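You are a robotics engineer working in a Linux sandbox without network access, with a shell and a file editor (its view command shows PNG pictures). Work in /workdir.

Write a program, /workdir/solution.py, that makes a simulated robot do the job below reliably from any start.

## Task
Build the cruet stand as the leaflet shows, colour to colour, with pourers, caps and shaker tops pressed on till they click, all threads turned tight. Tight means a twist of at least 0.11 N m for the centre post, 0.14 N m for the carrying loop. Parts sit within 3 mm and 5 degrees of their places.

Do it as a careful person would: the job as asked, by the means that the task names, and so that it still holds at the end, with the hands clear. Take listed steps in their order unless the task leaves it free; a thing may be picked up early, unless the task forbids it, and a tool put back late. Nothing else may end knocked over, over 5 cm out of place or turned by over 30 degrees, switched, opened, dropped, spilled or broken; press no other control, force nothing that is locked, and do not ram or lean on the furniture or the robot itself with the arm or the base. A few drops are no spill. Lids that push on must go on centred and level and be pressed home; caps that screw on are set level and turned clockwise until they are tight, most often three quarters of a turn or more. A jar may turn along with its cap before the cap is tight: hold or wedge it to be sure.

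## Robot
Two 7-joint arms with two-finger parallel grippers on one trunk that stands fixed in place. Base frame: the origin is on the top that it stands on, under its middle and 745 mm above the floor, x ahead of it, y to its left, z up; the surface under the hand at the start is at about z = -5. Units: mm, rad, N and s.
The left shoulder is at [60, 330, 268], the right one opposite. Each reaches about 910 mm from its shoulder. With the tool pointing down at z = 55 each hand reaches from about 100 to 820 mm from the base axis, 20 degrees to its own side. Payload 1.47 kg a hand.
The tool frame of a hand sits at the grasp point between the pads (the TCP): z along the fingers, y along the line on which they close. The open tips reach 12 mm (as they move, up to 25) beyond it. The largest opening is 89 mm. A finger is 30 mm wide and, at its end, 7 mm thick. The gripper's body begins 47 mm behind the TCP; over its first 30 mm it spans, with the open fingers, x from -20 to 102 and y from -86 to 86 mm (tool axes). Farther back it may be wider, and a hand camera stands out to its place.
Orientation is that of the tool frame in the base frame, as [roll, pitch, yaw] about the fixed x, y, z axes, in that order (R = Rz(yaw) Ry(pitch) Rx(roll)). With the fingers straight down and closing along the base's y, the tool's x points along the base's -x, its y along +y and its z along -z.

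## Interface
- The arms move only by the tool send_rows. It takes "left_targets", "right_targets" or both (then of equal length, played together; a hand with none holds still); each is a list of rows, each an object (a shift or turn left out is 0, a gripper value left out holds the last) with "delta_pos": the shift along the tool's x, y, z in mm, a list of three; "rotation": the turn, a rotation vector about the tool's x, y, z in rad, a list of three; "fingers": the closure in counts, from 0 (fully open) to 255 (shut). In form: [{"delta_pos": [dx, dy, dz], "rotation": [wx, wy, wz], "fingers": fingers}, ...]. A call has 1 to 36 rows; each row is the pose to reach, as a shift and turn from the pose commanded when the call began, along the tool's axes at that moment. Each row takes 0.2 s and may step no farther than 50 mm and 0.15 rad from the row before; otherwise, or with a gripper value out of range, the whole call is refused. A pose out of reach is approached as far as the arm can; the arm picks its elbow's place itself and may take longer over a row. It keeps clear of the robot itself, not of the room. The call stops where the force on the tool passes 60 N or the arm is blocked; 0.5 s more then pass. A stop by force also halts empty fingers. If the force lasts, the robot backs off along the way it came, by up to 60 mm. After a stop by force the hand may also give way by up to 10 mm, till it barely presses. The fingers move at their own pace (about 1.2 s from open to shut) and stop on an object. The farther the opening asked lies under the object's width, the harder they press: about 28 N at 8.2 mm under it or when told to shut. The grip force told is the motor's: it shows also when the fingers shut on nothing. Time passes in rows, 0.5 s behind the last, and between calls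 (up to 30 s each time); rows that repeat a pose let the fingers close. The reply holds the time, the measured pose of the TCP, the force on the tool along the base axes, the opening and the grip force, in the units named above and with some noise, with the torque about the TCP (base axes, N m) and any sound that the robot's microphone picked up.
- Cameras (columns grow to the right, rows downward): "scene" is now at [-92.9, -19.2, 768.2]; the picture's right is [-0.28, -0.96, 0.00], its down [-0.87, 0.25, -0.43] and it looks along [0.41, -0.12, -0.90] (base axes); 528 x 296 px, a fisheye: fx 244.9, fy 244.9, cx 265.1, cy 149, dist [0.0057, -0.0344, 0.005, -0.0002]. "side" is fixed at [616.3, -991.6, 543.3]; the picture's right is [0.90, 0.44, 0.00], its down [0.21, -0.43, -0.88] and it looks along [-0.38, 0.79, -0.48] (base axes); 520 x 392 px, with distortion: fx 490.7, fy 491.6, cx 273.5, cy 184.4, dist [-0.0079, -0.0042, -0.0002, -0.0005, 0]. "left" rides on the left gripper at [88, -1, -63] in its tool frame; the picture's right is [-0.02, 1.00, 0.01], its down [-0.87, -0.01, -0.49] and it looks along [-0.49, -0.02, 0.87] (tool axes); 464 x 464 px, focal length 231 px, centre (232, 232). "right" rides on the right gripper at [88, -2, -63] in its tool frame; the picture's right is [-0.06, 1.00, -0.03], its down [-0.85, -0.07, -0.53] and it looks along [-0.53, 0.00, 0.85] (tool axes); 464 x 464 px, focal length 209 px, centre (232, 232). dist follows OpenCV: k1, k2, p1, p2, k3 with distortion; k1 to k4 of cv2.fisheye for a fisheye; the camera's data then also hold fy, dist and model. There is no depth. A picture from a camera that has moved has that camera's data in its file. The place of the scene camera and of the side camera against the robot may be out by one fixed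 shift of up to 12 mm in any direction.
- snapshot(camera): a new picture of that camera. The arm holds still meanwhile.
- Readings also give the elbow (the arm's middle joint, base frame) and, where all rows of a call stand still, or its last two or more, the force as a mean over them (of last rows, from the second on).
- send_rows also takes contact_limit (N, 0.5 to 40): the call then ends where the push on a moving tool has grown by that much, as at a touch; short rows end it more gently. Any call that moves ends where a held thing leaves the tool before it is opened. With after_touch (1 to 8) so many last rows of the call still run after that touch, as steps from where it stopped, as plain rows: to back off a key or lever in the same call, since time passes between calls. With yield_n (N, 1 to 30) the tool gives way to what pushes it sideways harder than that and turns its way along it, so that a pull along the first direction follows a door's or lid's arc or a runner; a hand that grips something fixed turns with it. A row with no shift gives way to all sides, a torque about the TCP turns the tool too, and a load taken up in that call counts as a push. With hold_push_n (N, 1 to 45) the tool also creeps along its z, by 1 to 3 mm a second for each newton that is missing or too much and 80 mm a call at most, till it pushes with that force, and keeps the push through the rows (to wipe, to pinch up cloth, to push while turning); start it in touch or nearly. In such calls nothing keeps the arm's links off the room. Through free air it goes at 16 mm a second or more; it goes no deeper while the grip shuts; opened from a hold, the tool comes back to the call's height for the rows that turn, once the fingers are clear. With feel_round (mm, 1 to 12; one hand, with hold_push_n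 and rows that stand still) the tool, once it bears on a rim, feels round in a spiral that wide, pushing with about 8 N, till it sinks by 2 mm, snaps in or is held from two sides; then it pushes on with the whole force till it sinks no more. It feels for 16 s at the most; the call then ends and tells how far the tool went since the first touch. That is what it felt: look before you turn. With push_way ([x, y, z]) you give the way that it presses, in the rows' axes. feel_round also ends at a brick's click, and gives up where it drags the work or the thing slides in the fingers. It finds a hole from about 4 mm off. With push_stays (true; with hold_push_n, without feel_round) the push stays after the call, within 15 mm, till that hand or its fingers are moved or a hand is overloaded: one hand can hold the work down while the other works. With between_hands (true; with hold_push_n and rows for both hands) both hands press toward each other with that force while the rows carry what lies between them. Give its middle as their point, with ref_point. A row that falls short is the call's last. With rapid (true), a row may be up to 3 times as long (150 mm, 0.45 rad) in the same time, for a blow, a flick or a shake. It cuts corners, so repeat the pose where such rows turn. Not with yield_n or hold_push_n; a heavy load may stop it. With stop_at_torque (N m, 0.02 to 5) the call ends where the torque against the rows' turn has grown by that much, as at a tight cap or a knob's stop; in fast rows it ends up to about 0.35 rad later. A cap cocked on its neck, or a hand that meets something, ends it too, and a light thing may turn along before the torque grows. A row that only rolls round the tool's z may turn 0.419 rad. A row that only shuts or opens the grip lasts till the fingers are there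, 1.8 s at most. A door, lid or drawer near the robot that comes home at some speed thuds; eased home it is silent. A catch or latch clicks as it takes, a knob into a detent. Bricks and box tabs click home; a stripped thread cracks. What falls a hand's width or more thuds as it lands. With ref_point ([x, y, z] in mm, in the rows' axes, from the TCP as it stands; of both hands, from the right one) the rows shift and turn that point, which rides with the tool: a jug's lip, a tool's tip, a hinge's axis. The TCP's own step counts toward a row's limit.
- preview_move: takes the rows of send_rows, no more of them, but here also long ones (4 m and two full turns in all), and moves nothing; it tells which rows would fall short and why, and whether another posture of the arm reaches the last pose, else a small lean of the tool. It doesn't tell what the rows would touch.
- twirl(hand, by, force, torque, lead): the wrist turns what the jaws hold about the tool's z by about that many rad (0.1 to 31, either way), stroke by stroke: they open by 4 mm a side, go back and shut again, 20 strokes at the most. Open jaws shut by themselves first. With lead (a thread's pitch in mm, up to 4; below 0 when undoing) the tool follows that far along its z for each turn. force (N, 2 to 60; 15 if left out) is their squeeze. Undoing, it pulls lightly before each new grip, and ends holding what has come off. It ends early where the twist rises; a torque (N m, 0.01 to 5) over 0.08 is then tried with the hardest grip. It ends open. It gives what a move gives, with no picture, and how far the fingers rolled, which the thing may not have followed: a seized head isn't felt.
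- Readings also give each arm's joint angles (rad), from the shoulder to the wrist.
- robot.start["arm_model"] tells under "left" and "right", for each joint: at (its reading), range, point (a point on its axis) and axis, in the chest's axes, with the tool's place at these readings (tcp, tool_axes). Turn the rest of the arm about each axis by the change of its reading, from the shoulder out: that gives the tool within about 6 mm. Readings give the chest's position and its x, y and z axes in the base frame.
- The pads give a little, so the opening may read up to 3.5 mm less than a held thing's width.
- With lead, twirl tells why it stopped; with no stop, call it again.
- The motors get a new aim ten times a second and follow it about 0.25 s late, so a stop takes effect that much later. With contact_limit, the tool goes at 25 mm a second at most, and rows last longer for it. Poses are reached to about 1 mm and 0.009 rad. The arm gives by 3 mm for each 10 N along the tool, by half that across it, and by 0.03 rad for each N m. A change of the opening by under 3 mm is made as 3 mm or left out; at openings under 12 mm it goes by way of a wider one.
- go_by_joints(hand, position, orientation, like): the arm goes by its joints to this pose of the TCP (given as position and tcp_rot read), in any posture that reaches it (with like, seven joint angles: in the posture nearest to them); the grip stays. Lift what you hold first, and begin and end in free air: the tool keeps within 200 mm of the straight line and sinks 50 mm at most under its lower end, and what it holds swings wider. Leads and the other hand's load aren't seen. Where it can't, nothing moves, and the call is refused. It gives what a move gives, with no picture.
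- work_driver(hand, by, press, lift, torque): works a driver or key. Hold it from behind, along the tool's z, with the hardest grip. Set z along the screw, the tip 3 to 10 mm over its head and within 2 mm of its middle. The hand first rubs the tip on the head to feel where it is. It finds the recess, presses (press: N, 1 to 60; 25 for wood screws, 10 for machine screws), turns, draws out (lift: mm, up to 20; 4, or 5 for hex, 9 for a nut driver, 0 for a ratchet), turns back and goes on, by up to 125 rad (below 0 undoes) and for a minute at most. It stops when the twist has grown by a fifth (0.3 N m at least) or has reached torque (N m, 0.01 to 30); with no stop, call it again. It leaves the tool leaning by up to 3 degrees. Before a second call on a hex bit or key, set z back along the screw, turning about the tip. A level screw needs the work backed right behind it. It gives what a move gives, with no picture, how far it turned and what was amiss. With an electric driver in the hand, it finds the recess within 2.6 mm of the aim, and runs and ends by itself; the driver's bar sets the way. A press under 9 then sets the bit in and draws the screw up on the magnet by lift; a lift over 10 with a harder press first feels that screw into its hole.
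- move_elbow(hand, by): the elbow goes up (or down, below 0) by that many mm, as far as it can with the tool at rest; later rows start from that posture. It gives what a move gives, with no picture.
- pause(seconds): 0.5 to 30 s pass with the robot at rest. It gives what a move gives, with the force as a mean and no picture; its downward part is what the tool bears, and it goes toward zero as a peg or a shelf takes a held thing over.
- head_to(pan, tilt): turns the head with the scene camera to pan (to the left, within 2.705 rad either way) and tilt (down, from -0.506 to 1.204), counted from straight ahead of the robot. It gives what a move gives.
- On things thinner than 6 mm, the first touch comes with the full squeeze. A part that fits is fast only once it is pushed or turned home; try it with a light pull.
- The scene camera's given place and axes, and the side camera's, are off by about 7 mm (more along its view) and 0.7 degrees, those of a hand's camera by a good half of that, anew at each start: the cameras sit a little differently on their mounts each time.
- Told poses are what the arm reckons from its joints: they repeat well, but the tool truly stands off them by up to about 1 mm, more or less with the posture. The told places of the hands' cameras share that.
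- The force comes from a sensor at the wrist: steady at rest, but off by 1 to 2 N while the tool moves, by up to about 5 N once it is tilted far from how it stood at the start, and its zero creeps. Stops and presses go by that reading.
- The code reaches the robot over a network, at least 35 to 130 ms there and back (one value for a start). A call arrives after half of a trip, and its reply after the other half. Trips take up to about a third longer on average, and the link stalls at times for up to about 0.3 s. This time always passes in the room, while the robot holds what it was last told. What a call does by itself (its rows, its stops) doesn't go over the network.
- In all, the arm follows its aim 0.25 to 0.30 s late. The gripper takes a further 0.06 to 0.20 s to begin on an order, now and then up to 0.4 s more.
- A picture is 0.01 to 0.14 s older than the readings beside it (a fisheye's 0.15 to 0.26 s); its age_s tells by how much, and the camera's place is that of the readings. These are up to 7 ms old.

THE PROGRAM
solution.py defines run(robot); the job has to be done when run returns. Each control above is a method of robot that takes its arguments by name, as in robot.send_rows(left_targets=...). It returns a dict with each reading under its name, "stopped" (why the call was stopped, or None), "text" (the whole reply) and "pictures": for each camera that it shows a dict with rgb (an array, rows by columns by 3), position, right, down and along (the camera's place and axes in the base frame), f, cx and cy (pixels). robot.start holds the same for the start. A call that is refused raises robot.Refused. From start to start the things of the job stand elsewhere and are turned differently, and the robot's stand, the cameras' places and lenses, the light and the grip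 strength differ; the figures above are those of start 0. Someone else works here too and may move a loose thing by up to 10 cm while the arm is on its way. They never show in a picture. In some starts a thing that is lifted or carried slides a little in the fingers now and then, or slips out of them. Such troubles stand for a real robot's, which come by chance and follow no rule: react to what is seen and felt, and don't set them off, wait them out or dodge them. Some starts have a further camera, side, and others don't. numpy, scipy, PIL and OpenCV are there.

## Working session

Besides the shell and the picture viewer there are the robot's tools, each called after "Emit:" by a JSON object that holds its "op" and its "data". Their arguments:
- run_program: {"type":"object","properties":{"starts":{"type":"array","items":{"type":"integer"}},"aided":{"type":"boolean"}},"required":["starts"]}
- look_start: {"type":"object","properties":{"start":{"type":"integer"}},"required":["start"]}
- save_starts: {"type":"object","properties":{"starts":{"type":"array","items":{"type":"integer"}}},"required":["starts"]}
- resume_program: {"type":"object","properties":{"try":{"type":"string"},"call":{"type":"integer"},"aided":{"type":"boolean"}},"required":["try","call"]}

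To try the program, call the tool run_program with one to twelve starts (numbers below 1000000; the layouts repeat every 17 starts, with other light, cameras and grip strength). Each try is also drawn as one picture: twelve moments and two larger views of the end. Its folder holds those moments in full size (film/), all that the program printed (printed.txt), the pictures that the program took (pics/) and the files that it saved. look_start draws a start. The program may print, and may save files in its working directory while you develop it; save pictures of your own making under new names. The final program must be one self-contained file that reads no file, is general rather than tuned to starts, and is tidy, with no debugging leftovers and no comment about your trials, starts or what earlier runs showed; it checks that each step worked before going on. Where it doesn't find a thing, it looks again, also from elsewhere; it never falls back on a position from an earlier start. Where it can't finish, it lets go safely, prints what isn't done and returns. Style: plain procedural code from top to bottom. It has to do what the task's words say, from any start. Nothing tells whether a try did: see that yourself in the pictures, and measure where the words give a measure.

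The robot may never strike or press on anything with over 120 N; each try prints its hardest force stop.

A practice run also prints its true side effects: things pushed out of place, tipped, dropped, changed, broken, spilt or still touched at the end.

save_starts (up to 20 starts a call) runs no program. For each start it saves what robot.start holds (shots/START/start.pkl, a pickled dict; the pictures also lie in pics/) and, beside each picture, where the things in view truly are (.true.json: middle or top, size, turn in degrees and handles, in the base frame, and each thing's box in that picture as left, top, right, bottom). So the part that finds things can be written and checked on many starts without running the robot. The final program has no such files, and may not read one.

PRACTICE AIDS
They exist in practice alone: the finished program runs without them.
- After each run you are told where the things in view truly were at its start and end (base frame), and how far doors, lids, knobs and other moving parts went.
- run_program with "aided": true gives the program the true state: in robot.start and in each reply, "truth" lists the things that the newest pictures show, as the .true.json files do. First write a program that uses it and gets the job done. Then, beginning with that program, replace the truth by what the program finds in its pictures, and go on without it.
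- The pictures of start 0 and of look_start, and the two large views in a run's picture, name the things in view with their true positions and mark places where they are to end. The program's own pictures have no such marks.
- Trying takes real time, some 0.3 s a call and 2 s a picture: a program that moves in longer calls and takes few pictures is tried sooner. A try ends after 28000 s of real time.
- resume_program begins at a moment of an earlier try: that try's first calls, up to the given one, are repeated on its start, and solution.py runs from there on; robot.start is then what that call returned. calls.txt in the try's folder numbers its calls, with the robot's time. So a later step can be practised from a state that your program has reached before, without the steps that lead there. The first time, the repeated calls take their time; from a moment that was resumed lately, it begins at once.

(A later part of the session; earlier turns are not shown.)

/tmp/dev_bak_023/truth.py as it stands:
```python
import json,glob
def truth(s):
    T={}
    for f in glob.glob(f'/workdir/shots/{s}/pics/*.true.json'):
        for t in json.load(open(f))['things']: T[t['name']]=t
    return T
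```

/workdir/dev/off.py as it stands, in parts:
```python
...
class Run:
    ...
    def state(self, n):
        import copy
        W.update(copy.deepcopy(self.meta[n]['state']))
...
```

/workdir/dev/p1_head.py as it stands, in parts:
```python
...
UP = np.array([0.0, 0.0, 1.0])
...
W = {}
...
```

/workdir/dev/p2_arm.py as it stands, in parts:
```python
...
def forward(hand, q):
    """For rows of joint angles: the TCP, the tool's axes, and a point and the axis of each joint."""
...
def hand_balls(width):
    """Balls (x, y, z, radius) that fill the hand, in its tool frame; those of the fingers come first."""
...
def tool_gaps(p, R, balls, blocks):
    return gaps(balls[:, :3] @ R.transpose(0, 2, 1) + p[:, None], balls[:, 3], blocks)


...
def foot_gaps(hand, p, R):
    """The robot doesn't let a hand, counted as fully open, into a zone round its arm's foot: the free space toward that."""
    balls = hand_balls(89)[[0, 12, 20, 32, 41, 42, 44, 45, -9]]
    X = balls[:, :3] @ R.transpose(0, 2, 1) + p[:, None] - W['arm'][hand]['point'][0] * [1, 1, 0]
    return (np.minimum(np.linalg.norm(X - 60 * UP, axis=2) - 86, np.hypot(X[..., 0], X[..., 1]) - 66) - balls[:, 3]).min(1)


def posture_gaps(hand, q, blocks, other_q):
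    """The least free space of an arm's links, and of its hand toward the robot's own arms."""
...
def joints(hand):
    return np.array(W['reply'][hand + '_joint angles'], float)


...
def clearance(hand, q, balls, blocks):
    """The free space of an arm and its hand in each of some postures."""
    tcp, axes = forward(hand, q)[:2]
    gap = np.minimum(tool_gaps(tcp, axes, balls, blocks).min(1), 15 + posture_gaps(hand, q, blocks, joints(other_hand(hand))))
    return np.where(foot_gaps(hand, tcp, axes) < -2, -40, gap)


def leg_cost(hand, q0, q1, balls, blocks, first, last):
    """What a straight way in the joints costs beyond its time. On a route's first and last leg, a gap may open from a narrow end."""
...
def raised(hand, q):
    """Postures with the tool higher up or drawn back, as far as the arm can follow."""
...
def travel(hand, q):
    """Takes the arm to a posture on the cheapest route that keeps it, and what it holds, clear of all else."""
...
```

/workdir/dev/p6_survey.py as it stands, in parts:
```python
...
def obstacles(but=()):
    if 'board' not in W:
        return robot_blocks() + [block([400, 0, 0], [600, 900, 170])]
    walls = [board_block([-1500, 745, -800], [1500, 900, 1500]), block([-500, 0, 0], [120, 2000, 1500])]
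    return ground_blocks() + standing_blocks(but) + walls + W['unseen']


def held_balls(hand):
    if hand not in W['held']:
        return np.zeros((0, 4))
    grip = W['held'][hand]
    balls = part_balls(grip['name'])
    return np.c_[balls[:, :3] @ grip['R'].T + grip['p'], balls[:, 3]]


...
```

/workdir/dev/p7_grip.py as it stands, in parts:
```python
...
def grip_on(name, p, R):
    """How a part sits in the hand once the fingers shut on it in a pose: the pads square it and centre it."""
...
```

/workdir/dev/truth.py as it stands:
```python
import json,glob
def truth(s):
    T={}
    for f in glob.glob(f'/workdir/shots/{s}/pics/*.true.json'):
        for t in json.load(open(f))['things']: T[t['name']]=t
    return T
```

```bash
cd /workdir/dev; cat ls1 ls2 ed.py off.py t3.py t4.py; cat ov.py
```

```text
#!/usr/bin/env python
# ls1 DIR: one line per attempt
import sys,re,glob
for d in sys.argv[1:]:
    d=glob.glob('/workdir/runs/'+d)[0]; print('#',d.split('/')[-1]); out=''
    for l in open(d+'/log.txt'):
        t=l[1:l.index(' ')].split('.')[0] if l.startswith('[') else ''; b=l[l.find(']')+2:].strip(); b=re.sub(r'\s+',' ',b).replace('[ ','[')
        if b.startswith('=='): print(out); out=t+' '+b[3:]+':'
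        elif b.startswith('measured'): out+=' M'+re.search(r' 0\.0 (\S+)',b)[1]
        elif b.startswith('grip'): g=re.search(r'\((.*?)\)',b); last=g and g[1].replace("'",'').replace(', ',',').replace('left','L').replace('right','R')
        elif b.startswith('still'): out+=' <%s> S'%last+b.split()[-1]
        elif b.startswith('in hand'): out+=' H'+'/'.join(b.split()[-2:])
        elif b.startswith('poke'): out+=' p%.0f'%float(b.split()[3])
        elif b.startswith('twist'): out+=' t'+b.split()[1][1:]
        elif b.startswith('INSPECT'): out+=' I'+re.search(r' (-?\d\.\d+ \[.*?\])',b)[1]
        elif b.startswith('again'): out+=' A'
        elif b.startswith('no route'): out+=' NOROUTE'
        elif b.startswith('refused'): out+=' REFUSED'
        elif b.startswith('press touch'): out+=' PRESS'
        elif b.startswith('NOTE'): out+=' {'+b[5:]+'}'
        elif b.startswith('. '):
            if 'heard' in b: out+=' *'+re.search(r'heard: (\w+)',b)[1]
            if 'out of reach' in b: out+=' REACH'
            m=re.search(r'stopped[^:]*: (.{0,28})',b)
            if m and 'the force on the tool chang' not in m[1]: out+=' STOP('+m[1]+')'
    print(out)
#!/bin/bash
# only the attempts that are not plain
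./ls1 "$@" | python -c "
import sys,re
for l in sys.stdin:
    l=l.rstrip()
    l=re.sub(r'STOP\(the torque[^)]*\)','TQ',l)
    plain=re.match(r'^\d+ [a-z ]+ 0: M0\.[4-9]\d? <[^>]*> S0\.[3-9]\d? H\S+ (\{stud [5-8]\.\d\} )?(\*snap )?p-?[0-5]( TQ( t\.\d+){1,8})?( PRESS)?( \*snap)? I0\.[4-9]\d? \[[^\]]*\]$',l)
    if l and not plain: print(l[:330])
"
def sub(f, pairs):
    s=open(f).read()
    for a,b in pairs:
        if isinstance(a,tuple):
            i=s.index(a[0]); j=s.index(a[1],i) if a[1] else len(s); s=s[:i]+b+s[j:]
        else:
            assert s.count(a)==1,(f,a,s.count(a)); s=s.replace(a,b)
    open(f,'w').write(s)
# offline harness: loads the program's parts and replays saved pictures
import pickle, glob, os, sys, time
os.chdir('/workdir/dev')
for _f in ['p1_head.py', 'p2_arm.py'] + sorted(glob.glob('p[3-9]*.py')):
    exec(compile(open(_f).read(), _f, 'exec'))
from truth import truth
np.set_printoptions(suppress=True, linewidth=220, precision=2)
def log(*a): print(*[round(float(x), 2) if isinstance(x, (float, np.floating)) else x for x in a])
def log_reply(*a): pass
def keep(*a, **k): pass
class Fake:
    def snapshot(self, camera): return {'pictures': {camera: self.pic}}
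def boot(s):
    r = Fake(); r.start = pickle.load(open(f'/workdir/shots/{s}/start.pkl', 'rb')); begin(r)
def old_view(f):
    p = pickle.load(open(f, 'rb')); W['robot'].pic = p; rep = dict(W['reply']); W['reply'] = rep
    for h in HANDS:
        if 'q' in p:
            tcp, axes = forward(h, p['q'][h])[:2]
            rep[h + '_joint angles'] = p['q'][h]; rep[h + '_position'] = tcp[0]; rep[h + '_tcp_rot'] = Rot.from_matrix(axes[0]).as_euler('xyz')
    h = p['cam']
    rep[h + '_position'] = p['tcp']; rep[h + '_tcp_rot'] = Rot.from_matrix(p['R']).as_euler('xyz'); rep[h + '_width'] = p.get('width', 88.8)
    return snap(h)
def tile(ims, out, cols):
    ims = list(ims); H = max(i.shape[0] for i in ims); Wd = max(i.shape[1] for i in ims)
    ims = [np.pad(i, ((0, H - i.shape[0]), (0, Wd - i.shape[1]), (0, 0))) for i in ims]
    while len(ims) % cols: ims.append(np.zeros_like(ims[0]))
    cv2.imwrite(out, np.vstack([np.hstack(ims[i:i + cols]) for i in range(0, len(ims), cols)]))
def u8(im, g=1.0): return np.ascontiguousarray(np.clip(im[..., ::-1] * g, 0, 255).astype(np.uint8))
def overlay(shape, p, R, views, size=240, gain=1.4, margin=1.25):
    ims = []
    for v in views:
        X, T, outer = outline(shape, (camera(v)[0] - p) @ R); px = project(v, X @ R.T + p); c = (px.max(0) + px.min(0)) / 2
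        s = size / max(30, np.ptp(px, axis=0).max() * margin)
        M = np.array([[s, 0, size / 2 - c[0] * s], [0, s, size / 2 - c[1] * s]])
        im = cv2.warpAffine(u8(v['rgb'], gain), M, (size, size), flags=cv2.INTER_CUBIC)
        for q, ou in zip(px * s + M[:, 2], outer): cv2.circle(im, tuple(np.round(q * 4).astype(int)), 3, (0, 255, 0) if ou else (255, 0, 255), -1, cv2.LINE_AA, 2)
        ims.append(np.ascontiguousarray(im[::-1, ::-1]))
    return ims
def cal0():
    W['mount']['right']=np.array([-0.84,2.08,1.18,.9,.16,.23])/[1,1,1,200,200,200];W['mount']['left']=np.array([-2.38,2.57,2.52,2.05,-1.01,-1.03])/[1,1,1,200,200,200]
    W['board']=(np.array([285.7,-157.2,19.9]),turn(UP,np.radians(3.5)))
TN={'post':'centre post','plate':'ring plate','sleeve':'wooden sleeve','loop':'carrying loop','black cruet':'soy cruet','blue cruet':'vinegar cruet','red cruet':'chilli cruet','yellow cruet':'sesame cruet','green shaker':'pepper shaker','orange shaker':'spice shaker'}
def terr(T,name,p,R):
    t=T.get(TN.get(name,name.replace(' cap',' spout cap')))
    return np.nan if t is None else np.linalg.norm((p+KINDS[kind_of(name)]['height']/2*R[:,2]-t['centre'])[:2])
class Run:
    def __init__(self, d):
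        self.d = d = d if '/' in d else sorted(glob.glob(f'/workdir/runs/{d}' if '_' in d else f'/workdir/runs/*_start{d}'))[-1]
        self.s = int(d.split('start')[-1].split('_')[0]); self.meta = [None]
        with open(d + '/views.pkl', 'rb') as f:
            while True:
                try: self.meta.append(pickle.load(f))
                except EOFError: break
        pics = sorted(glob.glob(d + '/pics/*_left.png') + glob.glob(d + '/pics/*_right.png'), key=lambda f: int(os.path.basename(f).split('_')[0]))
        self.pics = [None] + pics[-(len(self.meta) - 1):]
        boot(self.s if os.path.exists(f'/workdir/shots/{self.s}/start.pkl') else 0)
    def state(self, n):
        import copy
        W.update(copy.deepcopy(self.meta[n]['state']))
    def view(self, n):
        m = self.meta[n]; keepr = W['reply']; W['reply'] = m['state']['reply']
        W['robot'].pic = dict(m['picture'], rgb=cv2.imread(self.pics[n])[:, :, ::-1]); v = snap(m['hand']); W['reply'] = keepr; v['n'] = n
        return v
    def views(self, ns): return [self.view(n) for n in ns]
from off import *
import off
off.log=lambda *a: None
def mount(name): W['parts'][name]=dict(p=seat_of(name),R=W['base'][1]); W['mounted'].append(name)
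def refix():
    b=W['fixtures'][0]
    if b['half'][2]<20: return
    y=((b['middle']-W['board'][0])@W['board'][1])[1]; slope, foot = turn([0, 1, 0], -np.radians(60)), np.array([243, 0, BOARD_TOP - BOARD_THICKNESS])
    W['fixtures'][:2]=[block(on_board(slope @ [155, y, -10] + foot), [155, 214, 13], 0, W['board'][1] @ slope), board_block([250, y - 214, -8], [450, y + 214, -4]), board_block([380, y - 135, -8], [450, y + 135, 200])]
if __name__=='__main__':
  for d in sys.argv[1:]:
    r=Run(d); n=next(i for i in range(1,len(r.meta)) if len(r.meta[i]['state']['parts'])); r.state(n); W['unseen']=[]; W['mounted']=[]; choose_parks(W['base'][0][1]); out=[]; t0=time.time(); refix()
    for h in HANDS: W['reply'][h+'_joint angles']=W['park'][h]
    for name in PARTS:
        kind=kind_of(name); rise=SEATS[kind][1]; goals = seat_goals(name)
        for flip in range(1+(kind=='cap')) if name in W['parts'] else ():
            if flip: P=W['parts'][name]; W['parts'][name]=dict(p=P['p']+23*P['R'][:,2],R=P['R']*[1,-1,-1])
            f=nearer_hand(middle_of(name))
            plan=plan_grip(name,f,goals,rise); s=f"{plan['cost']:.0f}"
            if plan['cost']>10:
                s=f"\n   {name} {middle_of(name).round()} {plan.get('note')}"
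                for rest in (0,1):
                    sg=spare_goals(name,goals,rise,rest); p2=plan_grip(name,f,sg,30,True) if sg else {}; s+=f" -> {p2.get('note')}"
                    if p2 and p2['cost']<plan['cost']-4: break
                s+='\n'
            out.append(s)
        mount(name)
    print(d,int(time.time()-t0),' '.join(out).replace('\n \n','\n'),flush=True)
# random displaced parts: is there a plan?
from off import *
import off, copy
off.log=lambda *a: None
got=[]
def fake(name,plan): got.append(plan['note']); return False
off.take=fake
rng=np.random.default_rng(int(sys.argv[1])); T=time.time(); n=bad=0
runs=sorted(glob.glob('/workdir/runs/02[57]_*'))
while time.time()-T<float(sys.argv[2]):
    r=Run(rng.choice(runs)); k=next(i for i in range(1,len(r.meta)) if len(r.meta[i]['state']['parts'])); r.state(k); W['unseen']=[]; W['mounted']=[]
    import t3; t3.refix()
    for h in HANDS: W['reply'][h+'_joint angles']=W['park'][h]
    name=rng.choice(PARTS if len(sys.argv)<4 else [p for p in PARTS if kind_of(p) in sys.argv[3:]])
    if name not in W['parts']: continue
    for o in PARTS[:PARTS.index(name)]: W['parts'][o]=dict(p=seat_of(o),R=W['base'][1]); W['mounted'].append(o)
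    info=KINDS[kind_of(name)]; m0=middle_of(name)
    tilt,h=info['rests'][0 if rng.random()<0.6 else rng.integers(len(info['rests']))]
    if name=='plate': h=7
    for _ in range(50):
        R=turn(UP,rng.uniform(0,6.28))@turn([0,1,0],tilt); m=ground(m0+rng.uniform(20,100)*heading(rng.uniform(0,6.28)))+h*UP
        W['parts'][name]=dict(p=m-info['middle']*R[:,2],R=R); B=part_balls(name)
        if gaps((B[:,:3]@R.T+W['parts'][name]['p'])[None],B[:,3],standing_blocks([name])+ground_blocks()[2:]).min()>5: break
    else: continue
    n+=1; plan=plan_to_seat(name,nearer_hand(m))
    if not np.isfinite(plan['cost']) and not move_aside(nearer_hand(m),name,np.inf):
        bad+=1; near=sorted((round(np.linalg.norm((middle_of(o)-m)[:2])),o) for o in W['parts'] if o!=name)[:2]
        print(r.s,name,round(tilt,1),'board',((m-W['board'][0])@W['board'][1]).round(),'axis',(R[:,2]@W['board'][1]).round(1),near,np.isfinite(ways_to_take(name,0,True)[3]).sum(),flush=True)
print(n,bad)
from off import *
# ov.py run cols scale n n n ... : pictures with the outlines of all known parts (state at that snap)
r=Run(sys.argv[1]); cols=int(sys.argv[2]); sc=float(sys.argv[3]); ims=[]
for a in sys.argv[4:]:
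    n=int(a.rstrip('x')); r.state(n); v=r.view(n); im=cv2.resize(u8(255*(v['rgb']/255)**0.7),None,fx=sc,fy=sc,interpolation=cv2.INTER_CUBIC)
    things=[(RIMS,*W['base'])] if 'base' in W else []
    held={g['name']:h for h,g in W['held'].items()}
    for name,part in W['parts'].items(): things.append((KINDS[kind_of(name)]['shape'],)+(held_pose(held[name]) if name in held else (part['p'],part['R'])))
    for shape,p,R in things if not a.endswith('x') else []:
        if (p-camera(v)[0])@camera(v)[1][:,2]<20: continue
        X,T,o=outline(shape,(camera(v)[0]-p)@R)
        for q in (project(v,X@R.T+p)+0.5)*sc-0.5:
            if abs(q).max()<3000: cv2.circle(im,tuple(np.round(q*4).astype(int)),1,(0,255,0),-1,cv2.LINE_8,2)
    im=np.ascontiguousarray(im[::-1,::-1]); cv2.putText(im,str(n),(4,14),0,0.5,(0,255,255),1); ims.append(im)
tile(ims,'/tmp/m.png',cols)
```

```bash
cd /workdir/dev; ./ls2 028_start64 028_start52 028_start53 028_start61 028_start55 028_start48 | cut -c1-420
```

```text
# 028_start64
656 yellow cruet 0: M0.06 A M0.58 <R,-20,0,0.0,0.3,1.6> S0.51 H0.5/0.45 p-2 I0.56 [-0.21 1.92 0.78]
751 orange shaker 0: M0.58 <L,-20,0,0.0,0.3,0.8> S0.46
785 orange shaker 1: M0.55 <L,-20,0,0.0,0.3,0.4> S0.5
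814 orange shaker 2: M0.58 <L,-20,0,0.0,0.2,0.3> S0.48
842 orange shaker 3: M0.55 <L,-20,0,0.0,0.2,0.4> S0.46
869 orange shaker 4: M0.54 <L,-20,0,0.0,0.2,0.4> S0.46
898 orange shaker 5: M0.55 <L,-20,0,0.0,0.2,0.4> S0.46
928 orange shaker 6: M0.51 <L,-20,0,0.0,0.2,0.4> S0.46
956 orange shaker 7: M0.55 <L,-20,0,0.0,0.2,0.4> S0.48
1027 blue pourer 0: M0.53 <R,-45,np.float64(0.0> S0.59 REFUSED H-1.0/0.48 p0 *snap I0.68 [0.17 -0.08 -1.25]
1276 red cap 0: M0.75 <L,-113,np.float64(0.0> S0.76 STOP(the held thing left the tool)
1299 red cap 1: A M0.63 <L,90,0,4.1,5.1,7.9> S0.64 H0.5/0.55 p0 *snap I0.64 [0.14 -0.13 -0.93]
1404 green top 0: M0.74 <L,-15,0,1.4,1.6,3.4> S0.69
1440 green top 1: M0.68 <R,-20,0,1.8,2.0,4.2> S0.65 H-1.0/0.62 p1 PRESS *snap I0.63 [0.8 1.26 0.29]
# 028_start52
107 post 0: M0.5 <L,0,0,0.0,0.5,0.8> S0.57 H2.0/-0.01 p34 STOP(the held thing left the tool)
144 post 1: A M0.4 <L,100,0,5.5,6.3,9.1> S0.42 H2.0/0.39 p9 p9 p9 p9 p9 p9 p3 TQ t.13 t.12 t.12 t.17 t.14 t.2 t.25 I0.52 [0.04 0.01 -0.03]
342 plate 0: M0.69 <L,0,0,0.0,0.6,3.3> S0.67 H1.5/0.41 p96 p98 p97 p100 p-0 I0.57 [-0.61 0.33 -1.02]
804 yellow cruet 0: M0.48 <R,-20,0,0.0,0.3,1.3> S0.46 STOP(the held thing left the tool) {grip failed 27.7}
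824 yellow cruet 1: M0.55 <R,-20,0,0.0,0.3,1.5> S0.58 H4.0/0.47 p-0 I0.58 [-0.03 0.59 0.35]
864 green shaker 0: M0.57 <L,-20,0,0.0,0.2,3.2> S0.5 STOP(the held thing left the tool) {grip failed 0.0}
883 green shaker 1: M0.54 <L,-20,0,0.0,0.2,3.5> S0.64 H-2.0/0.6 p-2 I0.5 [0.23 0.59 -1.22]
922 orange shaker 0: M0.53 <R,-20,0,0.0,0.3,6.2> S0.53 REFUSED
962 orange shaker 1: M0.53 <R,-20,0,0.0,0.2,0.3> S0.47
993 orange shaker 2: M0.54 <R,-20,0,0.0,0.2,0.4> S0.49
1025 orange shaker 3: M0.53 <L,-20,0,0.0,0.3,0.9> S0.48
1062 orange shaker 4: M0.52 <R,-20,0,0.0,0.3,7.0> S0.51 NOROUTE
1101 orange shaker 5: M0.49 <R,-20,0,0.0,0.2,6.6> S0.48 REFUSED
1139 orange shaker 6: M0.53 <R,-20,0,0.0,1.5,8.0> S0.49 NOROUTE
1179 orange shaker 7: M0.54 <R,-20,0,0.0,0.3,6.1> S0.46 REFUSED
1214 black pourer 0: M0.49 <L,60,0,2.3,5.7,7.8> S0.7 H0.0/0.61 p14 p5 *snap I0.52 [1.04 0.43 1.02]
1265 blue pourer 0: M0.52 <R,-75,np.float64(-1.6> S0.54
1305 blue pourer 1: M0.58 <L,-60,0,0.8,2.4,4.7> S0.49 H0.0/0.45 p1 *snap I0.5 [0.83 -1. -0.95]
1388 yellow pourer 0: M0.49 <L,-45,0,0.0,1.9,3.0> S0.55 STOP(the held thing left the tool)
1411 yellow pourer 1: A M0.34 <L,-20,0,0.4,0.6,1.0> S0.25 H3.5/0.17 p4 PRESS I0.28 [-1.59 -3.51 4.61] I0.2 [-2.38 -0.45 1.7 ]
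1504 yellow pourer 2: M0.17 A A A A A A A M0.25 A A A A M0.14 A A A A M0.18
1626 yellow pourer 3: A A A A A A A M0.24 A A A A M0.05 A A A A M0.1
1747 yellow pourer 4: A A A A A A A M0.28 A A A A A M0.08 A A A
1859 yellow pourer 5: A A A A A A A M0.27 A A A A A A A A M0.14
1973 yellow pourer 6: A A A A A A A M0.27 A A A A A A A A M0.14
2087 yellow pourer 7: A A A A A A A M0.26 A A A A A A A A
# 028_start53
1010 blue cap 0: M0.65 <R,60,np.float64(0.8> S0.52 H0.0/0.67 p1 *snap I0.27 [-0.29 3.74 -1.57]
1067 red cap 0: M0.7 <L,-45,np.float64(-1.2> S0.77
1105 red cap 1: M0.58 <R,-45,0,0.2,2.1,4.1> S0.7 H0.0/0.7 p2 *snap I0.63 [-0.39 0.53 -1.11]
1213 green top 0: M0.73 <R,-20,0,1.8,2.1,3.4> S0.68 H-0.5/0.49 p6 p1 *snap I0.68 [-1.31 1.44 0.09]
1265 orange top 0: M0.75 <L,-15,0,0.6,0.8,6.1> S0.6 H0.0/0.7 p7 p7 p2 *snap I0.73 [2.57 1.04 0.53]
# 028_start61
319 loop 0: M0.56 <R,-60,0,0.3,3.0,3.9> S0.52 H0.0/0.56 {stud 7.0} p5 TQ t.12 t.19 t.22 t.27 I0.39 [-0.7 1.2 -0.29]
666 yellow cruet 0: M0.61 <R,-100,0,8.3,9.3,9.9> S0.59 NOROUTE NOROUTE NOROUTE
698 yellow cruet 1: M0.64 <R,100,0,8.7,9.6,10.3> S0.57 NOROUTE NOROUTE NOROUTE
726 yellow cruet 2: M0.67
733 yellow cruet 3: M0.65 <R,100,0,8.5,9.5,10.1> S0.54 NOROUTE NOROUTE NOROUTE
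781 yellow cruet 4: M0.66 <R,100,0,8.3,9.3,9.9> S0.56 NOROUTE NOROUTE NOROUTE
812 yellow cruet 5: M0.67 <R,100,0,9.7,10.7,11.3> S0.57 NOROUTE NOROUTE NOROUTE
843 yellow cruet 6: M0.67 <R,100,0,10.9,11.9,12.5> S0.57 NOROUTE NOROUTE NOROUTE
875 yellow cruet 7: M0.66
1071 red pourer 0: M0.58 <R,90,0,4.0,5.2,6.6> S0.49 H-0.5/0.48 p8 PRESS *snap I0.54 [-0.19 -1.32 -0.33]
1237 red cap 0: M0.64 <R,-35,np.float64(0.4> S0.7 REFUSED REFUSED REFUSED REFUSED
1292 red cap 1: M0.57 <R,-35,0,0.9,3.0,4.2> S0.72 H-0.5/0.76 p1 *snap I0.55 [-0.22 -1.29 -0.12]
1345 green top 0: M0.76 <L,-20,0,1.8,2.3,4.5> S0.64 NOROUTE NOROUTE NOROUTE H-1.0/0.7 p1 *snap I0.7 [-0.43 2.15 -0.25]
# 028_start55
319 loop 0: M0.64 <R,-60,0,0.0,1.1,2.0> S0.65 H1.5/0.52 {stud 9.0} p7 TQ t.1 t.13 t.15 t.19 t.24 t.26 I0.45 [-0.68 -0.09 -0.76]
659 yellow cruet 0: M0.55 <R,-30,0,0.3,0.9,2.4> S0.51 H-2.0/0.45 p4 p4 p4 p0 I0.45 [-1.06 -0.6 1.7 ]
855 blue pourer 0: M0.46 <L,75,0,2.6,3.4,5.7> S0.57 H-1.0/0.52 p12 p13 p13 p12 p12 p12 p12 p12 p12 p12 p12 p12 p12
965 blue pourer 1: M0.54 <L,-45,0,0.0,1.5,2.8> S0.55 H0.5/0.48 p1 *snap I0.57 [1.76 -0.76 -0.39]
1094 black cap 0: NOROUTE M0.75 <L,-35,0,1.1,3.6,4.7> S0.83 H0.0/0.83 p2 *snap I0.58 [0.61 -0.33 -0.94]
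1164 blue cap 0: M0.7 <R,-100,np.float64(0.0> S0.67
1204 blue cap 1: M0.69 <L,-45,0,0.6,2.2,4.4> S0.75 H0.0/0.66 p1 *snap I0.63 [1.77 -0.89 -0.57]
1260 red cap 0: REFUSED REFUSED M0.62 <R,-35,np.float64(1.2> S0.78
1313 red cap 1: M0.63 <L,-45,0,0.6,2.1,4.2> S0.74 H1.0/0.59 p1 *snap I0.59 [-0.09 0.97 -0.32]
1368 yellow cap 0: M0.66 <R,-45,0,1.0,4.6,5.9> S0.77 H1.5/0.72 p19 p19 p3 *snap I0.62 [-0.08 0.12 -0.62]
1433 green top 0: M0.69 <L,-20,0,2.9,3.2,4.5> S0.47 REFUSED H-1.0/0.71 *snap p-1 I0.6 [-0.06 -0.32 -0.09]
# 028_start48
326 loop 0: M0.64 <R,-60,0,1.1,3.5,4.7> S0.6 H-1.0/0.51 {stud 7.9} p7 TQ t.13 t.16 t.18 t.2 t.26 I0.44 [-0.07 0.54 0.47]
672 yellow cruet 0: M0.49 <L,-20,0,0.0,0.2,1.6> S0.47 NOROUTE H2.0/0.48 p1 I0.49 [-1.44 -1.77 -0.49]
714 green shaker 0: M0.61 <R,-20,0,0.0,0.2,9.0> S0.56 REFUSED NOROUTE NOROUTE H-2.0/0.51 p-2 I0.58 [-0.2 -0.09 -1.77]
807 black pourer 0: M0.17 A M0.42 <R,-45,0,0.0,1.8,3.0> S0.18
833 black pourer 1: M0.23 A M0.54 <R,90,0,4.3,5.1,9.3> S0.54 H1.0/0.44 p3 *snap I0.51 [0.91 0.03 0.41]
892 blue pourer 0: M0.46 <R,-125,np.float64(0.0> S0.66
922 blue pourer 1: M0.62 <R,-45,0,0.0,1.9,3.0> S0.59 H0.0/0.43 p2 *snap I0.63 [1.12 -1.16 0.37]
1010 yellow pourer 0: M0.55 <L,-45,np.float64(-1.2> S0.52
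1047 yellow pourer 1: M0.55 <R,-60,0,0.8,4.0,5.4> S0.58 H0.5/0.48 p2 *snap I0.58 [0.56 1.77 -0.32]
1283 green top 0: M0.72 <R,-20,0,1.8,2.0,8.8> S0.56 REFUSED REFUSED REFUSED H-1.0/0.65 p2 *snap I0.69 [0.74 1.22 0.94]
```

```bash
cd /workdir/runs/028_start61; grep -n "yellow cruet 0" log.txt; awk '/== yellow cruet 0/,/== yellow cruet 1/' log.txt | cut -c1-220; cd /workdir/dev; python ov.py 028_start61 3 1 $(awk '/== yellow cruet 0/,/== yellow cruet 1/' ../runs/028_start61/log.txt | grep ' snap ' | awk '{print $4}')
```

```text
55:[60.3 167] found yellow cruet 0.43 [ 626.73 -446.59   15.81] [1.   0.08 0.  ] [0.34, 0.22, 0.18, 0.14, 0.1]
447:[666.5 1011] == yellow cruet 0
455:[677.0 1021] measured yellow cruet 0.0 0.61 0.0 [ 619.91 -448.35   17.73] [ 1.   0.1 -0. ] [-6.94 -0.36  1.82] [69, 70]
464:[682.4 1026] still there yellow cruet 0.59
482:[704.8 1050] measured yellow cruet 0.0 0.64 0.0 [ 619.69 -444.78   17.45] [0.99 0.12 0.  ] [-0.24  1.51 -1.76] [72, 73]
491:[710.8 1056] still there yellow cruet 0.57
509:[733.6 1080] measured yellow cruet 0.0 0.67 0.0 [ 619.38 -440.06   15.78] [0.99 0.15 0.  ] [-0.4   3.74 -4.06] [75, 76]
571:[758.4 1115] measured yellow cruet 0.0 0.65 0.0 [ 618.53 -442.05   18.34] [ 0.99  0.16 -0.  ] [-0.95 -1.32  2.31] [77, 78]
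580:[764.4 1121] still there yellow cruet 0.54
598:[789.9 1147] measured yellow cruet 0.0 0.66 0.0 [ 618.82 -443.97   17.84] [0.98 0.18 0.  ] [ 0.24 -2.5  -2.27] [80, 81]
607:[795.9 1152] still there yellow cruet 0.56
625:[821.7 1177] measured yellow cruet 0.0 0.67 0.0 [ 618.61 -439.99   17.43] [0.98 0.2  0.  ] [-0.29  2.69 -2.38] [83, 84]
634:[827.7 1182] still there yellow cruet 0.57
653:[853.0 1206] measured yellow cruet 0.0 0.67 0.0 [ 618.05 -435.86   17.07] [0.97 0.24 0.  ] [-0.91  2.84 -2.69] [86, 87]
662:[859.1 1211] still there yellow cruet 0.57
681:[884.9 1235] measured yellow cruet 0.0 0.66 0.0 [ 618.32 -435.79   16.91] [ 0.96  0.27 -0.  ] [ 0.07 -1.08 -2.34] [89, 90]
[666.5 1011] == yellow cruet 0
[666.5 1011] grip yellow cruet None None
[669.4 1013]    . right [ 290.2 -487.9  450.9] e [-1.    0.09  0.9 ] F [ 0.2 -0.1 -0.1] T [0.01 0.04 0.  ] w 88.8 0.0
[672.5 1016]    . right [ 691.6 -433.6  125.5] e [ 0.14 -1.11  0.87] F [ 0.  -0.1  0. ] T [0.   0.03 0.  ] w 88.8 0.0
[672.5 1016]    snap 69 right
[674.7 1018]    . right [ 684.3 -441.3  179.7] e [-0.37 -0.5  -0.3 ] F [ 0.1 -0.3  0.3] T [0.02 0.03 0.01] w 88.8 0.0
[677.0 1020]    . right [ 667.9 -457.3  120.6] e [-0.01  0.49  0.61] F [ 0.5 -0.9  0.5] T [0.09 0.13 0.1 ] w 88.8 0.0
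[677.0 1020]    snap 70 right
[677.0 1021] measured yellow cruet 0.0 0.61 0.0 [ 619.91 -448.35   17.73] [ 1.   0.1 -0. ] [-6.94 -0.36  1.82] [69, 70]
[677.0 1021] grip yellow cruet ('right', 85, 0, 9.3, 13.6, 17.3) [-0.46  1.32  0.33  0.4   0.11  1.75 -0.44]
[677.0 1022] grip yellow cruet ('right', -20, 0, 0.0, 1.5, 1.9) [0.47 0.12 0.14 2.2  0.45 0.85 1.35]
[677.0 1022] grip yellow cruet ('right', 85, 0, 9.3, 13.6, 26.1) [-0.46  1.32  0.33  0.4   0.11  1.75 -0.44]
[677.0 1022] grip yellow cruet ('right', -45, 0, 1.0, 3.7, 4.8) [ 1.09  0.52  0.18  1.89 -0.82  1.29  2.49]
[677.0 1023] grip yellow cruet ('right', -100, 0, 8.3, 9.3, 9.9) [-0.48  0.78  0.1   1.37  0.52  1.15  2.43]
[680.7 1025]    . right [ 668.7 -457.3  120.3] e [0.79 0.49 0.31] F [ 0.4 -1.   0.5] T [0.11 0.12 0.1 ] w 50.8 0.0
[682.4 1026]    . right [ 675.1 -479.9   89.2] e [ 0.92  0.78 -0.23] F [-0.1 -0.5  0.4] T [0.03 0.02 0.01] w 50.8 0.0
[682.4 1026]    snap 71 right
[682.4 1026] still there yellow cruet 0.59
[685.9 1029]    . right [ 682.2 -447.1   33.9] e [-0.05  0.65 -0.08] F [-0.1 -0.4  0.6] T [0.   0.02 0.  ] w 50.8 0.2
[687.9 1030]    . right [ 682.2 -447.2   34. ] e [-0.05  0.55  0.02] F [ 0.1 -0.2  1.1] T [0.02 0.03 0.  ] w 40.5 27.8
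[688.9 1032]    . right [ 681.9 -447.2   73.4] e [-0.35  0.55 -0.58] F [ 0.1 -0.3 -0.6] T [-0.01  0.02  0.  ] w 40.5 27.5
[688.9 1032] no route right [-0.41  0.79  0.08  1.42  0.56  1.08  2.44] [0.63 0.28 0.15 2.19 0.21 0.69 1.38]
[688.9 1033] no route right [-0.41  0.79  0.08  1.42  0.56  1.08  2.44] [0.66 0.45 0.12 1.89 0.13 1.07 1.48]
[688.9 1034] no route right [-0.41  0.79  0.08  1.42  0.56  1.08  2.44] [0.71 0.17 0.12 2.43 0.51 0.31 1.1 ]
[694.7 1040]    . right [ 683.3 -446.7   33.7] e [ 1.4   0.5  38.71] F [ 0.2 -0.2  1. ] T [-0.02  0.01  0.  ] w 40.5 28.2 stopped in row 17 (right hand): the force on the tool changed by as much as was asked; the command
[695.8 1042]    . right [ 682.4 -447.1   33.7] e [ 0.5   0.1  38.71] F [-0.1 -0.4  1.2] T [0.   0.02 0.  ] w 40.5 28.1 stopped in row 3 (right hand): the force on the tool changed by as much as was asked; the commanded p
[697.4 1043]    . right [ 682.6 -447.    33.7] e [0.2 0.1 0. ] F [ 0.1 -0.4  0.6] T [0.   0.05 0.01] w 47.2 0.0
[698.9 1044]    . right [ 674.6 -479.6   89.3] e [0.25 0.31 0.07] F [ 0.1 -0.1  0.6] T [-0.04  0.05  0.01] w 47.2 0.1
[698.9 1044] == yellow cruet 1
```

View /tmp/m.png

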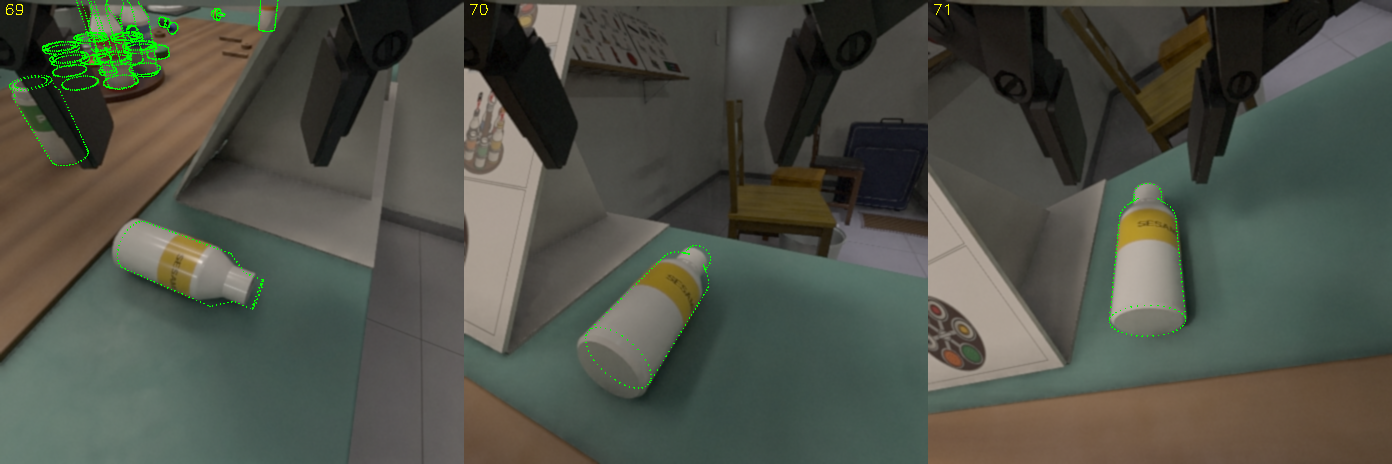

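```bash
cd /workdir/dev; cat > d1.py <<'EOF'
from off import *
r=Run('028_start61'); r.state(71); hand='right'; name='yellow cruet'
q0=np.array([-0.41,0.79,0.08,1.42,0.56,1.08,2.44]); q=np.array([0.63,0.28,0.15,2.19,0.21,0.69,1.38])
p,R=forward(hand,q0)[:2]
W['held'][hand]=grip_on(name,p[0]-40*UP,R[0]); W['reply'][hand+'_joint angles']=q0; W['reply'][hand+'_width']=40.5
blocks=obstacles(); balls=np.vstack([hand_balls(40.5),held_balls(hand)])
print(clearance(hand,np.array([q0,q]),balls,blocks))
g=tool_gaps(p,R,balls,blocks)[0]; print(g.argmin(),len(balls),balls[g.argmin()],g.min(), posture_gaps(hand,q0[None],blocks,joints('left')))
v=np.array(raised(hand,q0)); print(clearance(hand,v,balls,blocks)); print(forward(hand,v)[0]); print(R[0])
for x in v: print(clearance(hand,np.linspace(q0,x,10),balls,blocks), leg_cost(hand,q0,x,balls,blocks,True,False))
print(W['parts']['green shaker'])
EOF
python d1.py
```

```text
[21.53 34.29]
45 155 [  0.    66.12 -48.39  13.  ] 21.533084799678647 [40.]
[31.32 37.69 40.   40.   40.  ]
[[ 680.81 -443.97  138.64]
 [ 680.81 -443.97  208.64]
 [ 680.81 -443.97  278.64]
 [ 674.94 -469.4   111.29]
 [ 667.89 -499.91  162.47]]
[[-0.99 -0.08  0.12]
 [-0.01  0.86  0.51]
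 [-0.14  0.5  -0.85]]
[21.53 22.76 24.29 26.11 28.21 30.57 31.38 31.33 31.25 31.32] 0.14009488789188543
[21.53 24.2  27.77 32.07 32.18 32.37 33.02 33.44 34.56 37.69] 0.28344948313786067
[21.53 25.57 31.07 33.19 33.89 34.82 36.48 40.   40.   40.  ] 0.4936747472102102
[21.53 25.08 28.73 32.46 36.26 40.   40.   40.   40.   40.  ] 0.10004201105972414
[21.53 29.41 37.59 40.   40.   40.   40.   40.   40.   40.  ] 0.22051751707195336
{'p': array([ 461.9 , -378.24,    3.81]), 'R': array([[1., 0., 0.],
       [0., 1., 0.],
       [0., 0., 1.]])}
```

```bash
cd /workdir/dev; cat >> d1.py <<'EOF'
import off
lc=off.leg_cost; calls=[]
def lc2(*a):
    c=lc(*a); calls.append(c); return c
off.leg_cost=lc2
off.swing_to=lambda h,q: print('swing',q,forward(h,q)[0]) or True
print(travel(hand,q),len(calls),np.round(calls,1))
print(W['held'], W['trail'])
EOF
python d1.py | tail -22
```

```text
 [ 680.81 -443.97  208.64]
 [ 680.81 -443.97  278.64]
 [ 674.94 -469.4   111.29]
 [ 667.89 -499.91  162.47]]
[[-0.99 -0.08  0.12]
 [-0.01  0.86  0.51]
 [-0.14  0.5  -0.85]]
[21.53 22.76 24.29 26.11 28.21 30.57 31.38 31.33 31.25 31.32] 0.14009488789188543
[21.53 24.2  27.77 32.07 32.18 32.37 33.02 33.44 34.56 37.69] 0.28344948313786067
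[21.53 25.57 31.07 33.19 33.89 34.82 36.48 40.   40.   40.  ] 0.4936747472102102
[21.53 25.08 28.73 32.46 36.26 40.   40.   40.   40.   40.  ] 0.10004201105972414
[21.53 29.41 37.59 40.   40.   40.   40.   40.   40.   40.  ] 0.22051751707195336
{'p': array([ 461.9 , -378.24,    3.81]), 'R': array([[1., 0., 0.],
       [0., 1., 0.],
       [0., 0., 1.]])}
no route right [-0.41  0.79  0.08  1.42  0.56  1.08  2.44] [0.63 0.28 0.15 2.19 0.21 0.69 1.38]
False 120 [inf 0.4 inf 0.6 inf inf 0.7 inf 0.1 inf 0.1 inf inf 1.  inf 0.6 inf 0.2 inf inf 0.3 inf inf 1.3 inf 0.4 inf 0.6 inf 0.5 inf 1.1 inf 0.6 inf 0.8 inf inf inf 1.  inf 1.3 inf 1.6 1.1 inf 1.6 inf inf 0.1 inf inf inf inf
 inf inf inf inf inf inf inf inf inf inf inf 0.1 inf inf inf inf inf inf inf inf inf inf inf inf inf inf inf inf inf inf inf inf 0.2 inf inf inf inf inf inf inf inf inf inf inf inf inf inf inf 0.3 inf inf inf inf inf
 inf inf inf inf inf inf inf inf inf inf inf inf]
{'right': {'name': 'yellow cruet', 'p': array([61.85, -0.  , -0.08]), 'R': array([[ 0.14,  0.08, -0.99],
       [-0.5 ,  0.86,  0.  ],
       [ 0.85,  0.5 ,  0.17]]), 'width': 39.4}} {'left': [array([ 1.04,  0.31,  0.1 ,  1.8 , -0.1 ,  0.95,  0.67]), array([0.83, 0.32, 0.16, 1.82, 0.25, 0.93, 1.07]), array([0.66, 0.29, 0.2 , 1.93, 0.64, 0.84, 1.49]), array([ 0.8 ,  0.12,  0.17,  1.8 , -0.02,  1.22,  0.41]), array([ 0.88,  0.4 ,  0.23,  1.9 , -0.12,  0.86,  0.19]), array([ 0.71,  0.13,  0.27,  1.8 , -0.04,  1.22,  0.41])], 'right': [array([-0.3 ,  0.44,  0.02,  1.91,  0.8 ,  0.54,  1.69]), array([-0.25,  0.59, -0.03,  1.39,  0.33,  1.17,  1.06]), array([-0.19,  0.78, -0.01,  1.2 ,  0.13,  1.27,  0.8 ]), array([-0.27, -0.58, -0.19,  1.9 , -0.11,  1.81,  0.16]), array([ 0.35, -0.01,  0.16,  1.97, -0.17,  1.49, -0.49]), array([ 0.16, -0.09, -0.02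,  2.17,  0.21,  1.34,  0.58])]}
```

```bash
cd /workdir/dev; cat >> d1.py <<'EOF'
print('-----')
n=[0]
def lc3(hand,a,b,balls,blocks,f,l):
    c=lc(hand,a,b,balls,blocks,f,l); n[0]+=1
    if n[0]<30:
        qq=np.linspace(a,b,20); t,A=forward(hand,qq)[:2]; g=tool_gaps(t,A,balls,blocks)
        print(t[0].round(),t[-1].round(),round(c,1),'tool',g.min().round(),g.min(0).argmin(),'post',posture_gaps(hand,qq,blocks,joints('left')).min().round(),'foot',foot_gaps(hand,t,A).min().round())
    return c
off.leg_cost=lc3
travel(hand,q); print(forward('left',joints('left'))[0])
EOF
python d1.py | sed -n '/-----/,$p'
```

```text
-----
[ 681. -444.   69.] [382.  25.  71.] inf tool -35.0 149 post 40.0 foot 310.0
[513. -65. 180.] [382.  25.  71.] 0.4 tool 34.0 147 post 40.0 foot 310.0
[ 681. -444.   69.] [513. -65. 180.] inf tool -33.0 150 post 40.0 foot 376.0
[ 586. -152.  180.] [382.  25.  71.] 0.6 tool 32.0 42 post 40.0 foot 310.0
[ 681. -444.   69.] [ 586. -152.  180.] inf tool -35.0 152 post 40.0 foot 410.0
[ 675. -469.  111.] [382.  25.  71.] inf tool -34.0 151 post 40.0 foot 310.0
[ 586. -152.  260.] [382.  25.  71.] 0.7 tool 34.0 147 post 40.0 foot 310.0
[ 681. -444.   69.] [ 586. -152.  260.] inf tool -34.0 151 post 40.0 foot 410.0
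[389.  19. 120.] [382.  25.  71.] 0.1 tool 34.0 147 post 40.0 foot 310.0
[ 681. -444.   69.] [389.  19. 120.] inf tool -35.0 150 post 40.0 foot 322.0
[382.  25. 141.] [382.  25.  71.] 0.1 tool 34.0 147 post 40.0 foot 310.0
[ 681. -444.   69.] [382.  25. 141.] inf tool -33.0 151 post 40.0 foot 322.0
[ 681. -444.  139.] [382.  25.  71.] inf tool -35.0 152 post 40.0 foot 310.0
[ 641. -258.  260.] [382.  25.  71.] 1.0 tool 31.0 42 post 40.0 foot 310.0
[ 681. -444.   69.] [ 641. -258.  260.] inf tool -35.0 153 post 40.0 foot 422.0
[513. -65. 260.] [382.  25.  71.] 0.6 tool 34.0 147 post 40.0 foot 310.0
[ 681. -444.   69.] [513. -65. 260.] inf tool -34.0 154 post 40.0 foot 376.0
[396.  12. 179.] [382.  25.  71.] 0.2 tool 34.0 147 post 40.0 foot 310.0
[ 681. -444.   69.] [396.  12. 179.] inf tool -35.0 150 post 40.0 foot 323.0
[ 668. -500.  162.] [382.  25.  71.] inf tool -35.0 153 post 40.0 foot 310.0
[382.  25. 211.] [382.  25.  71.] 0.3 tool 34.0 147 post 40.0 foot 310.0
[ 681. -444.   69.] [382.  25. 211.] inf tool -35.0 154 post 40.0 foot 322.0
[ 681. -444.  209.] [382.  25.  71.] inf tool -33.0 154 post 40.0 foot 310.0
[ 586. -152.  380.] [382.  25.  71.] 1.3 tool 34.0 147 post 40.0 foot 310.0
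[ 681. -444.   69.] [ 586. -152.  380.] inf tool -32.0 152 post 40.0 foot 410.0
[513. -65. 180.] [382.  25.  71.] 0.4 tool 34.0 147 post 40.0 foot 310.0
[ 681. -444.   69.] [513. -65. 180.] inf tool -34.0 151 post 40.0 foot 377.0
[513. -65. 260.] [382.  25.  71.] 0.6 tool 34.0 147 post 40.0 foot 310.0
[ 681. -444.   69.] [513. -65. 260.] inf tool -34.0 151 post 40.0 foot 377.0
no route right [-0.41  0.79  0.08  1.42  0.56  1.08  2.44] [0.63 0.28 0.15 2.19 0.21 0.69 1.38]
[[339.32 330.62 449.99]]
```

```bash
cd /workdir/dev; cat r1.py; python r1.py 028 | cut -c1-330
```

```text
from off import *
import re
for d in sorted(glob.glob('/workdir/runs/%s_*'%sys.argv[1])):
    r=Run(d); n=1; seen=set()
    for l in open(d+'/log.txt'):
        m=re.search(r'snap (\d+)',l)
        if m: n=int(m[1])
        m=re.search(r'refused (\w+) \[(.*?)\] \[(.*?)\]',l)
        if m:
            hand=m[1]; q=np.array(m[2].split(),float); q0=np.array(m[3].split(),float); key=(hand,tuple(np.round(q0,0)),tuple(np.round(q/1.5,0)))
            if key in seen: continue
            seen.add(key); r.state(n); way=np.linspace(q0,q,21); tcp,axes,*piv=forward(hand,way)
            bulge=np.linalg.norm(tcp-np.linspace(tcp[0],tcp[-1],21),axis=1).max(); sink=min(tcp[0,2],tcp[-1,2])-tcp[:,2].min()
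            o=other_hand(hand); t2,a2,*p2=forward(o,W['park'][o])
            def chain(t,a,p): 
                P=np.vstack([p[0]*[1,1,0],p[1],p[3],p[5],t-247*a[:,2],t]); return np.vstack([np.linspace(P[i],P[i+1],10,endpoint=False) for i in range(5)]+[t,t+a@[90,0,-80]])
            B=chain(t2[0],a2[0],p2[0][0]); D=np.array([np.linalg.norm(chain(tcp[i],axes[i],piv[0][i])[:,None]-B,axis=2) for i in range(21)])
            A=np.array([chain(tcp[i],axes[i],piv[0][i]) for i in range(21)]); M=np.hypot(A[...,0]+20,A[...,1]); S=np.linalg.norm(A[:,30:,None]-A[:,None,:15],axis=3)
            print(r.s,hand[0],q,'held' if W['held'] else '-',tcp[-1].round(),'b%.0f s%.0f'%(bulge,sink),'oth %.0f'%D.min(),np.array(np.unravel_index(D.argmin(),D.shape)),'mast %.0f'%M.min(),'self %.0f'%S.min(),'foot %.0f'%foot_gaps(hand,tcp,axes).min())
48 r [ 0.57 -0.5  -0.1   2.53  1.77 -0.3   0.29] - [ 505. -262.  340.] b15 s0 oth 557 [20 30 49] mast 339 self 281 foot 278
48 r [ 0.89 -0.48 -0.08  2.48  2.08 -0.57  0.85] - [ 438. -181.  316.] b21 s0 oth 489 [20 30 49] mast 292 self 261 foot 196
50 r [-0.28 -0.77  0.46  2.69 -1.62 -0.47  0.76] - [ 407. -103.  318.] b24 s0 oth 387 [20 51 50] mast 260 self 235 foot 257
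51 l [ 0.93  0.24  0.52  1.88 -0.54  1.07 -1.44] held [ 216. -187.  205.] b5 s0 oth 150 [20 51  9] mast 148 self 373 foot 373
52 r [ 1.08  0.32  0.31  1.76 -0.5   1.12 -1.39] - [250. 196. 199.] b7 s0 oth 140 [16 51 10] mast 157 self 426 foot 399
54 l [ 1.07  0.31  0.18  2.21  1.55  0.73 -2.35] - [ 123. -216.  114.] b3 s0 oth 106 [ 0 50  1] mast 180 self 354 foot 366
55 r [ 0.87  0.53  0.56  2.04 -2.54  0.12 -0.93] - [ 94. 241.  67.] b49 s0 oth 96 [20 50  3] mast 133 self 356 foot 337
55 r [ 0.78  0.39  0.61  2.35  0.1   0.22 -0.85] - [121. 169.  42.] b3 s0 oth 104 [ 0 50  3] mast 125 self 330 foot 345
55 l [ 0.9   0.21  0.54  1.76 -0.48  1.21 -1.5 ] - [ 228. -185.  259.] b5 s1 oth 154 [20 51 11] mast 152 self 394 foot 318
61 r [-0.57 -0.63 -0.22  3.07  1.99  0.14 -2.32] - [ 268. -547.  112.] b3 s0 oth 599 [20 20 20] mast 271 self 151 foot 155
64 r [0.83 0.88 0.25 0.51 0.41 1.47 1.2 ] - [392. 312. 383.] b9 s0 oth 198 [ 0 51 50] mast 237 self 521 foot 554
```

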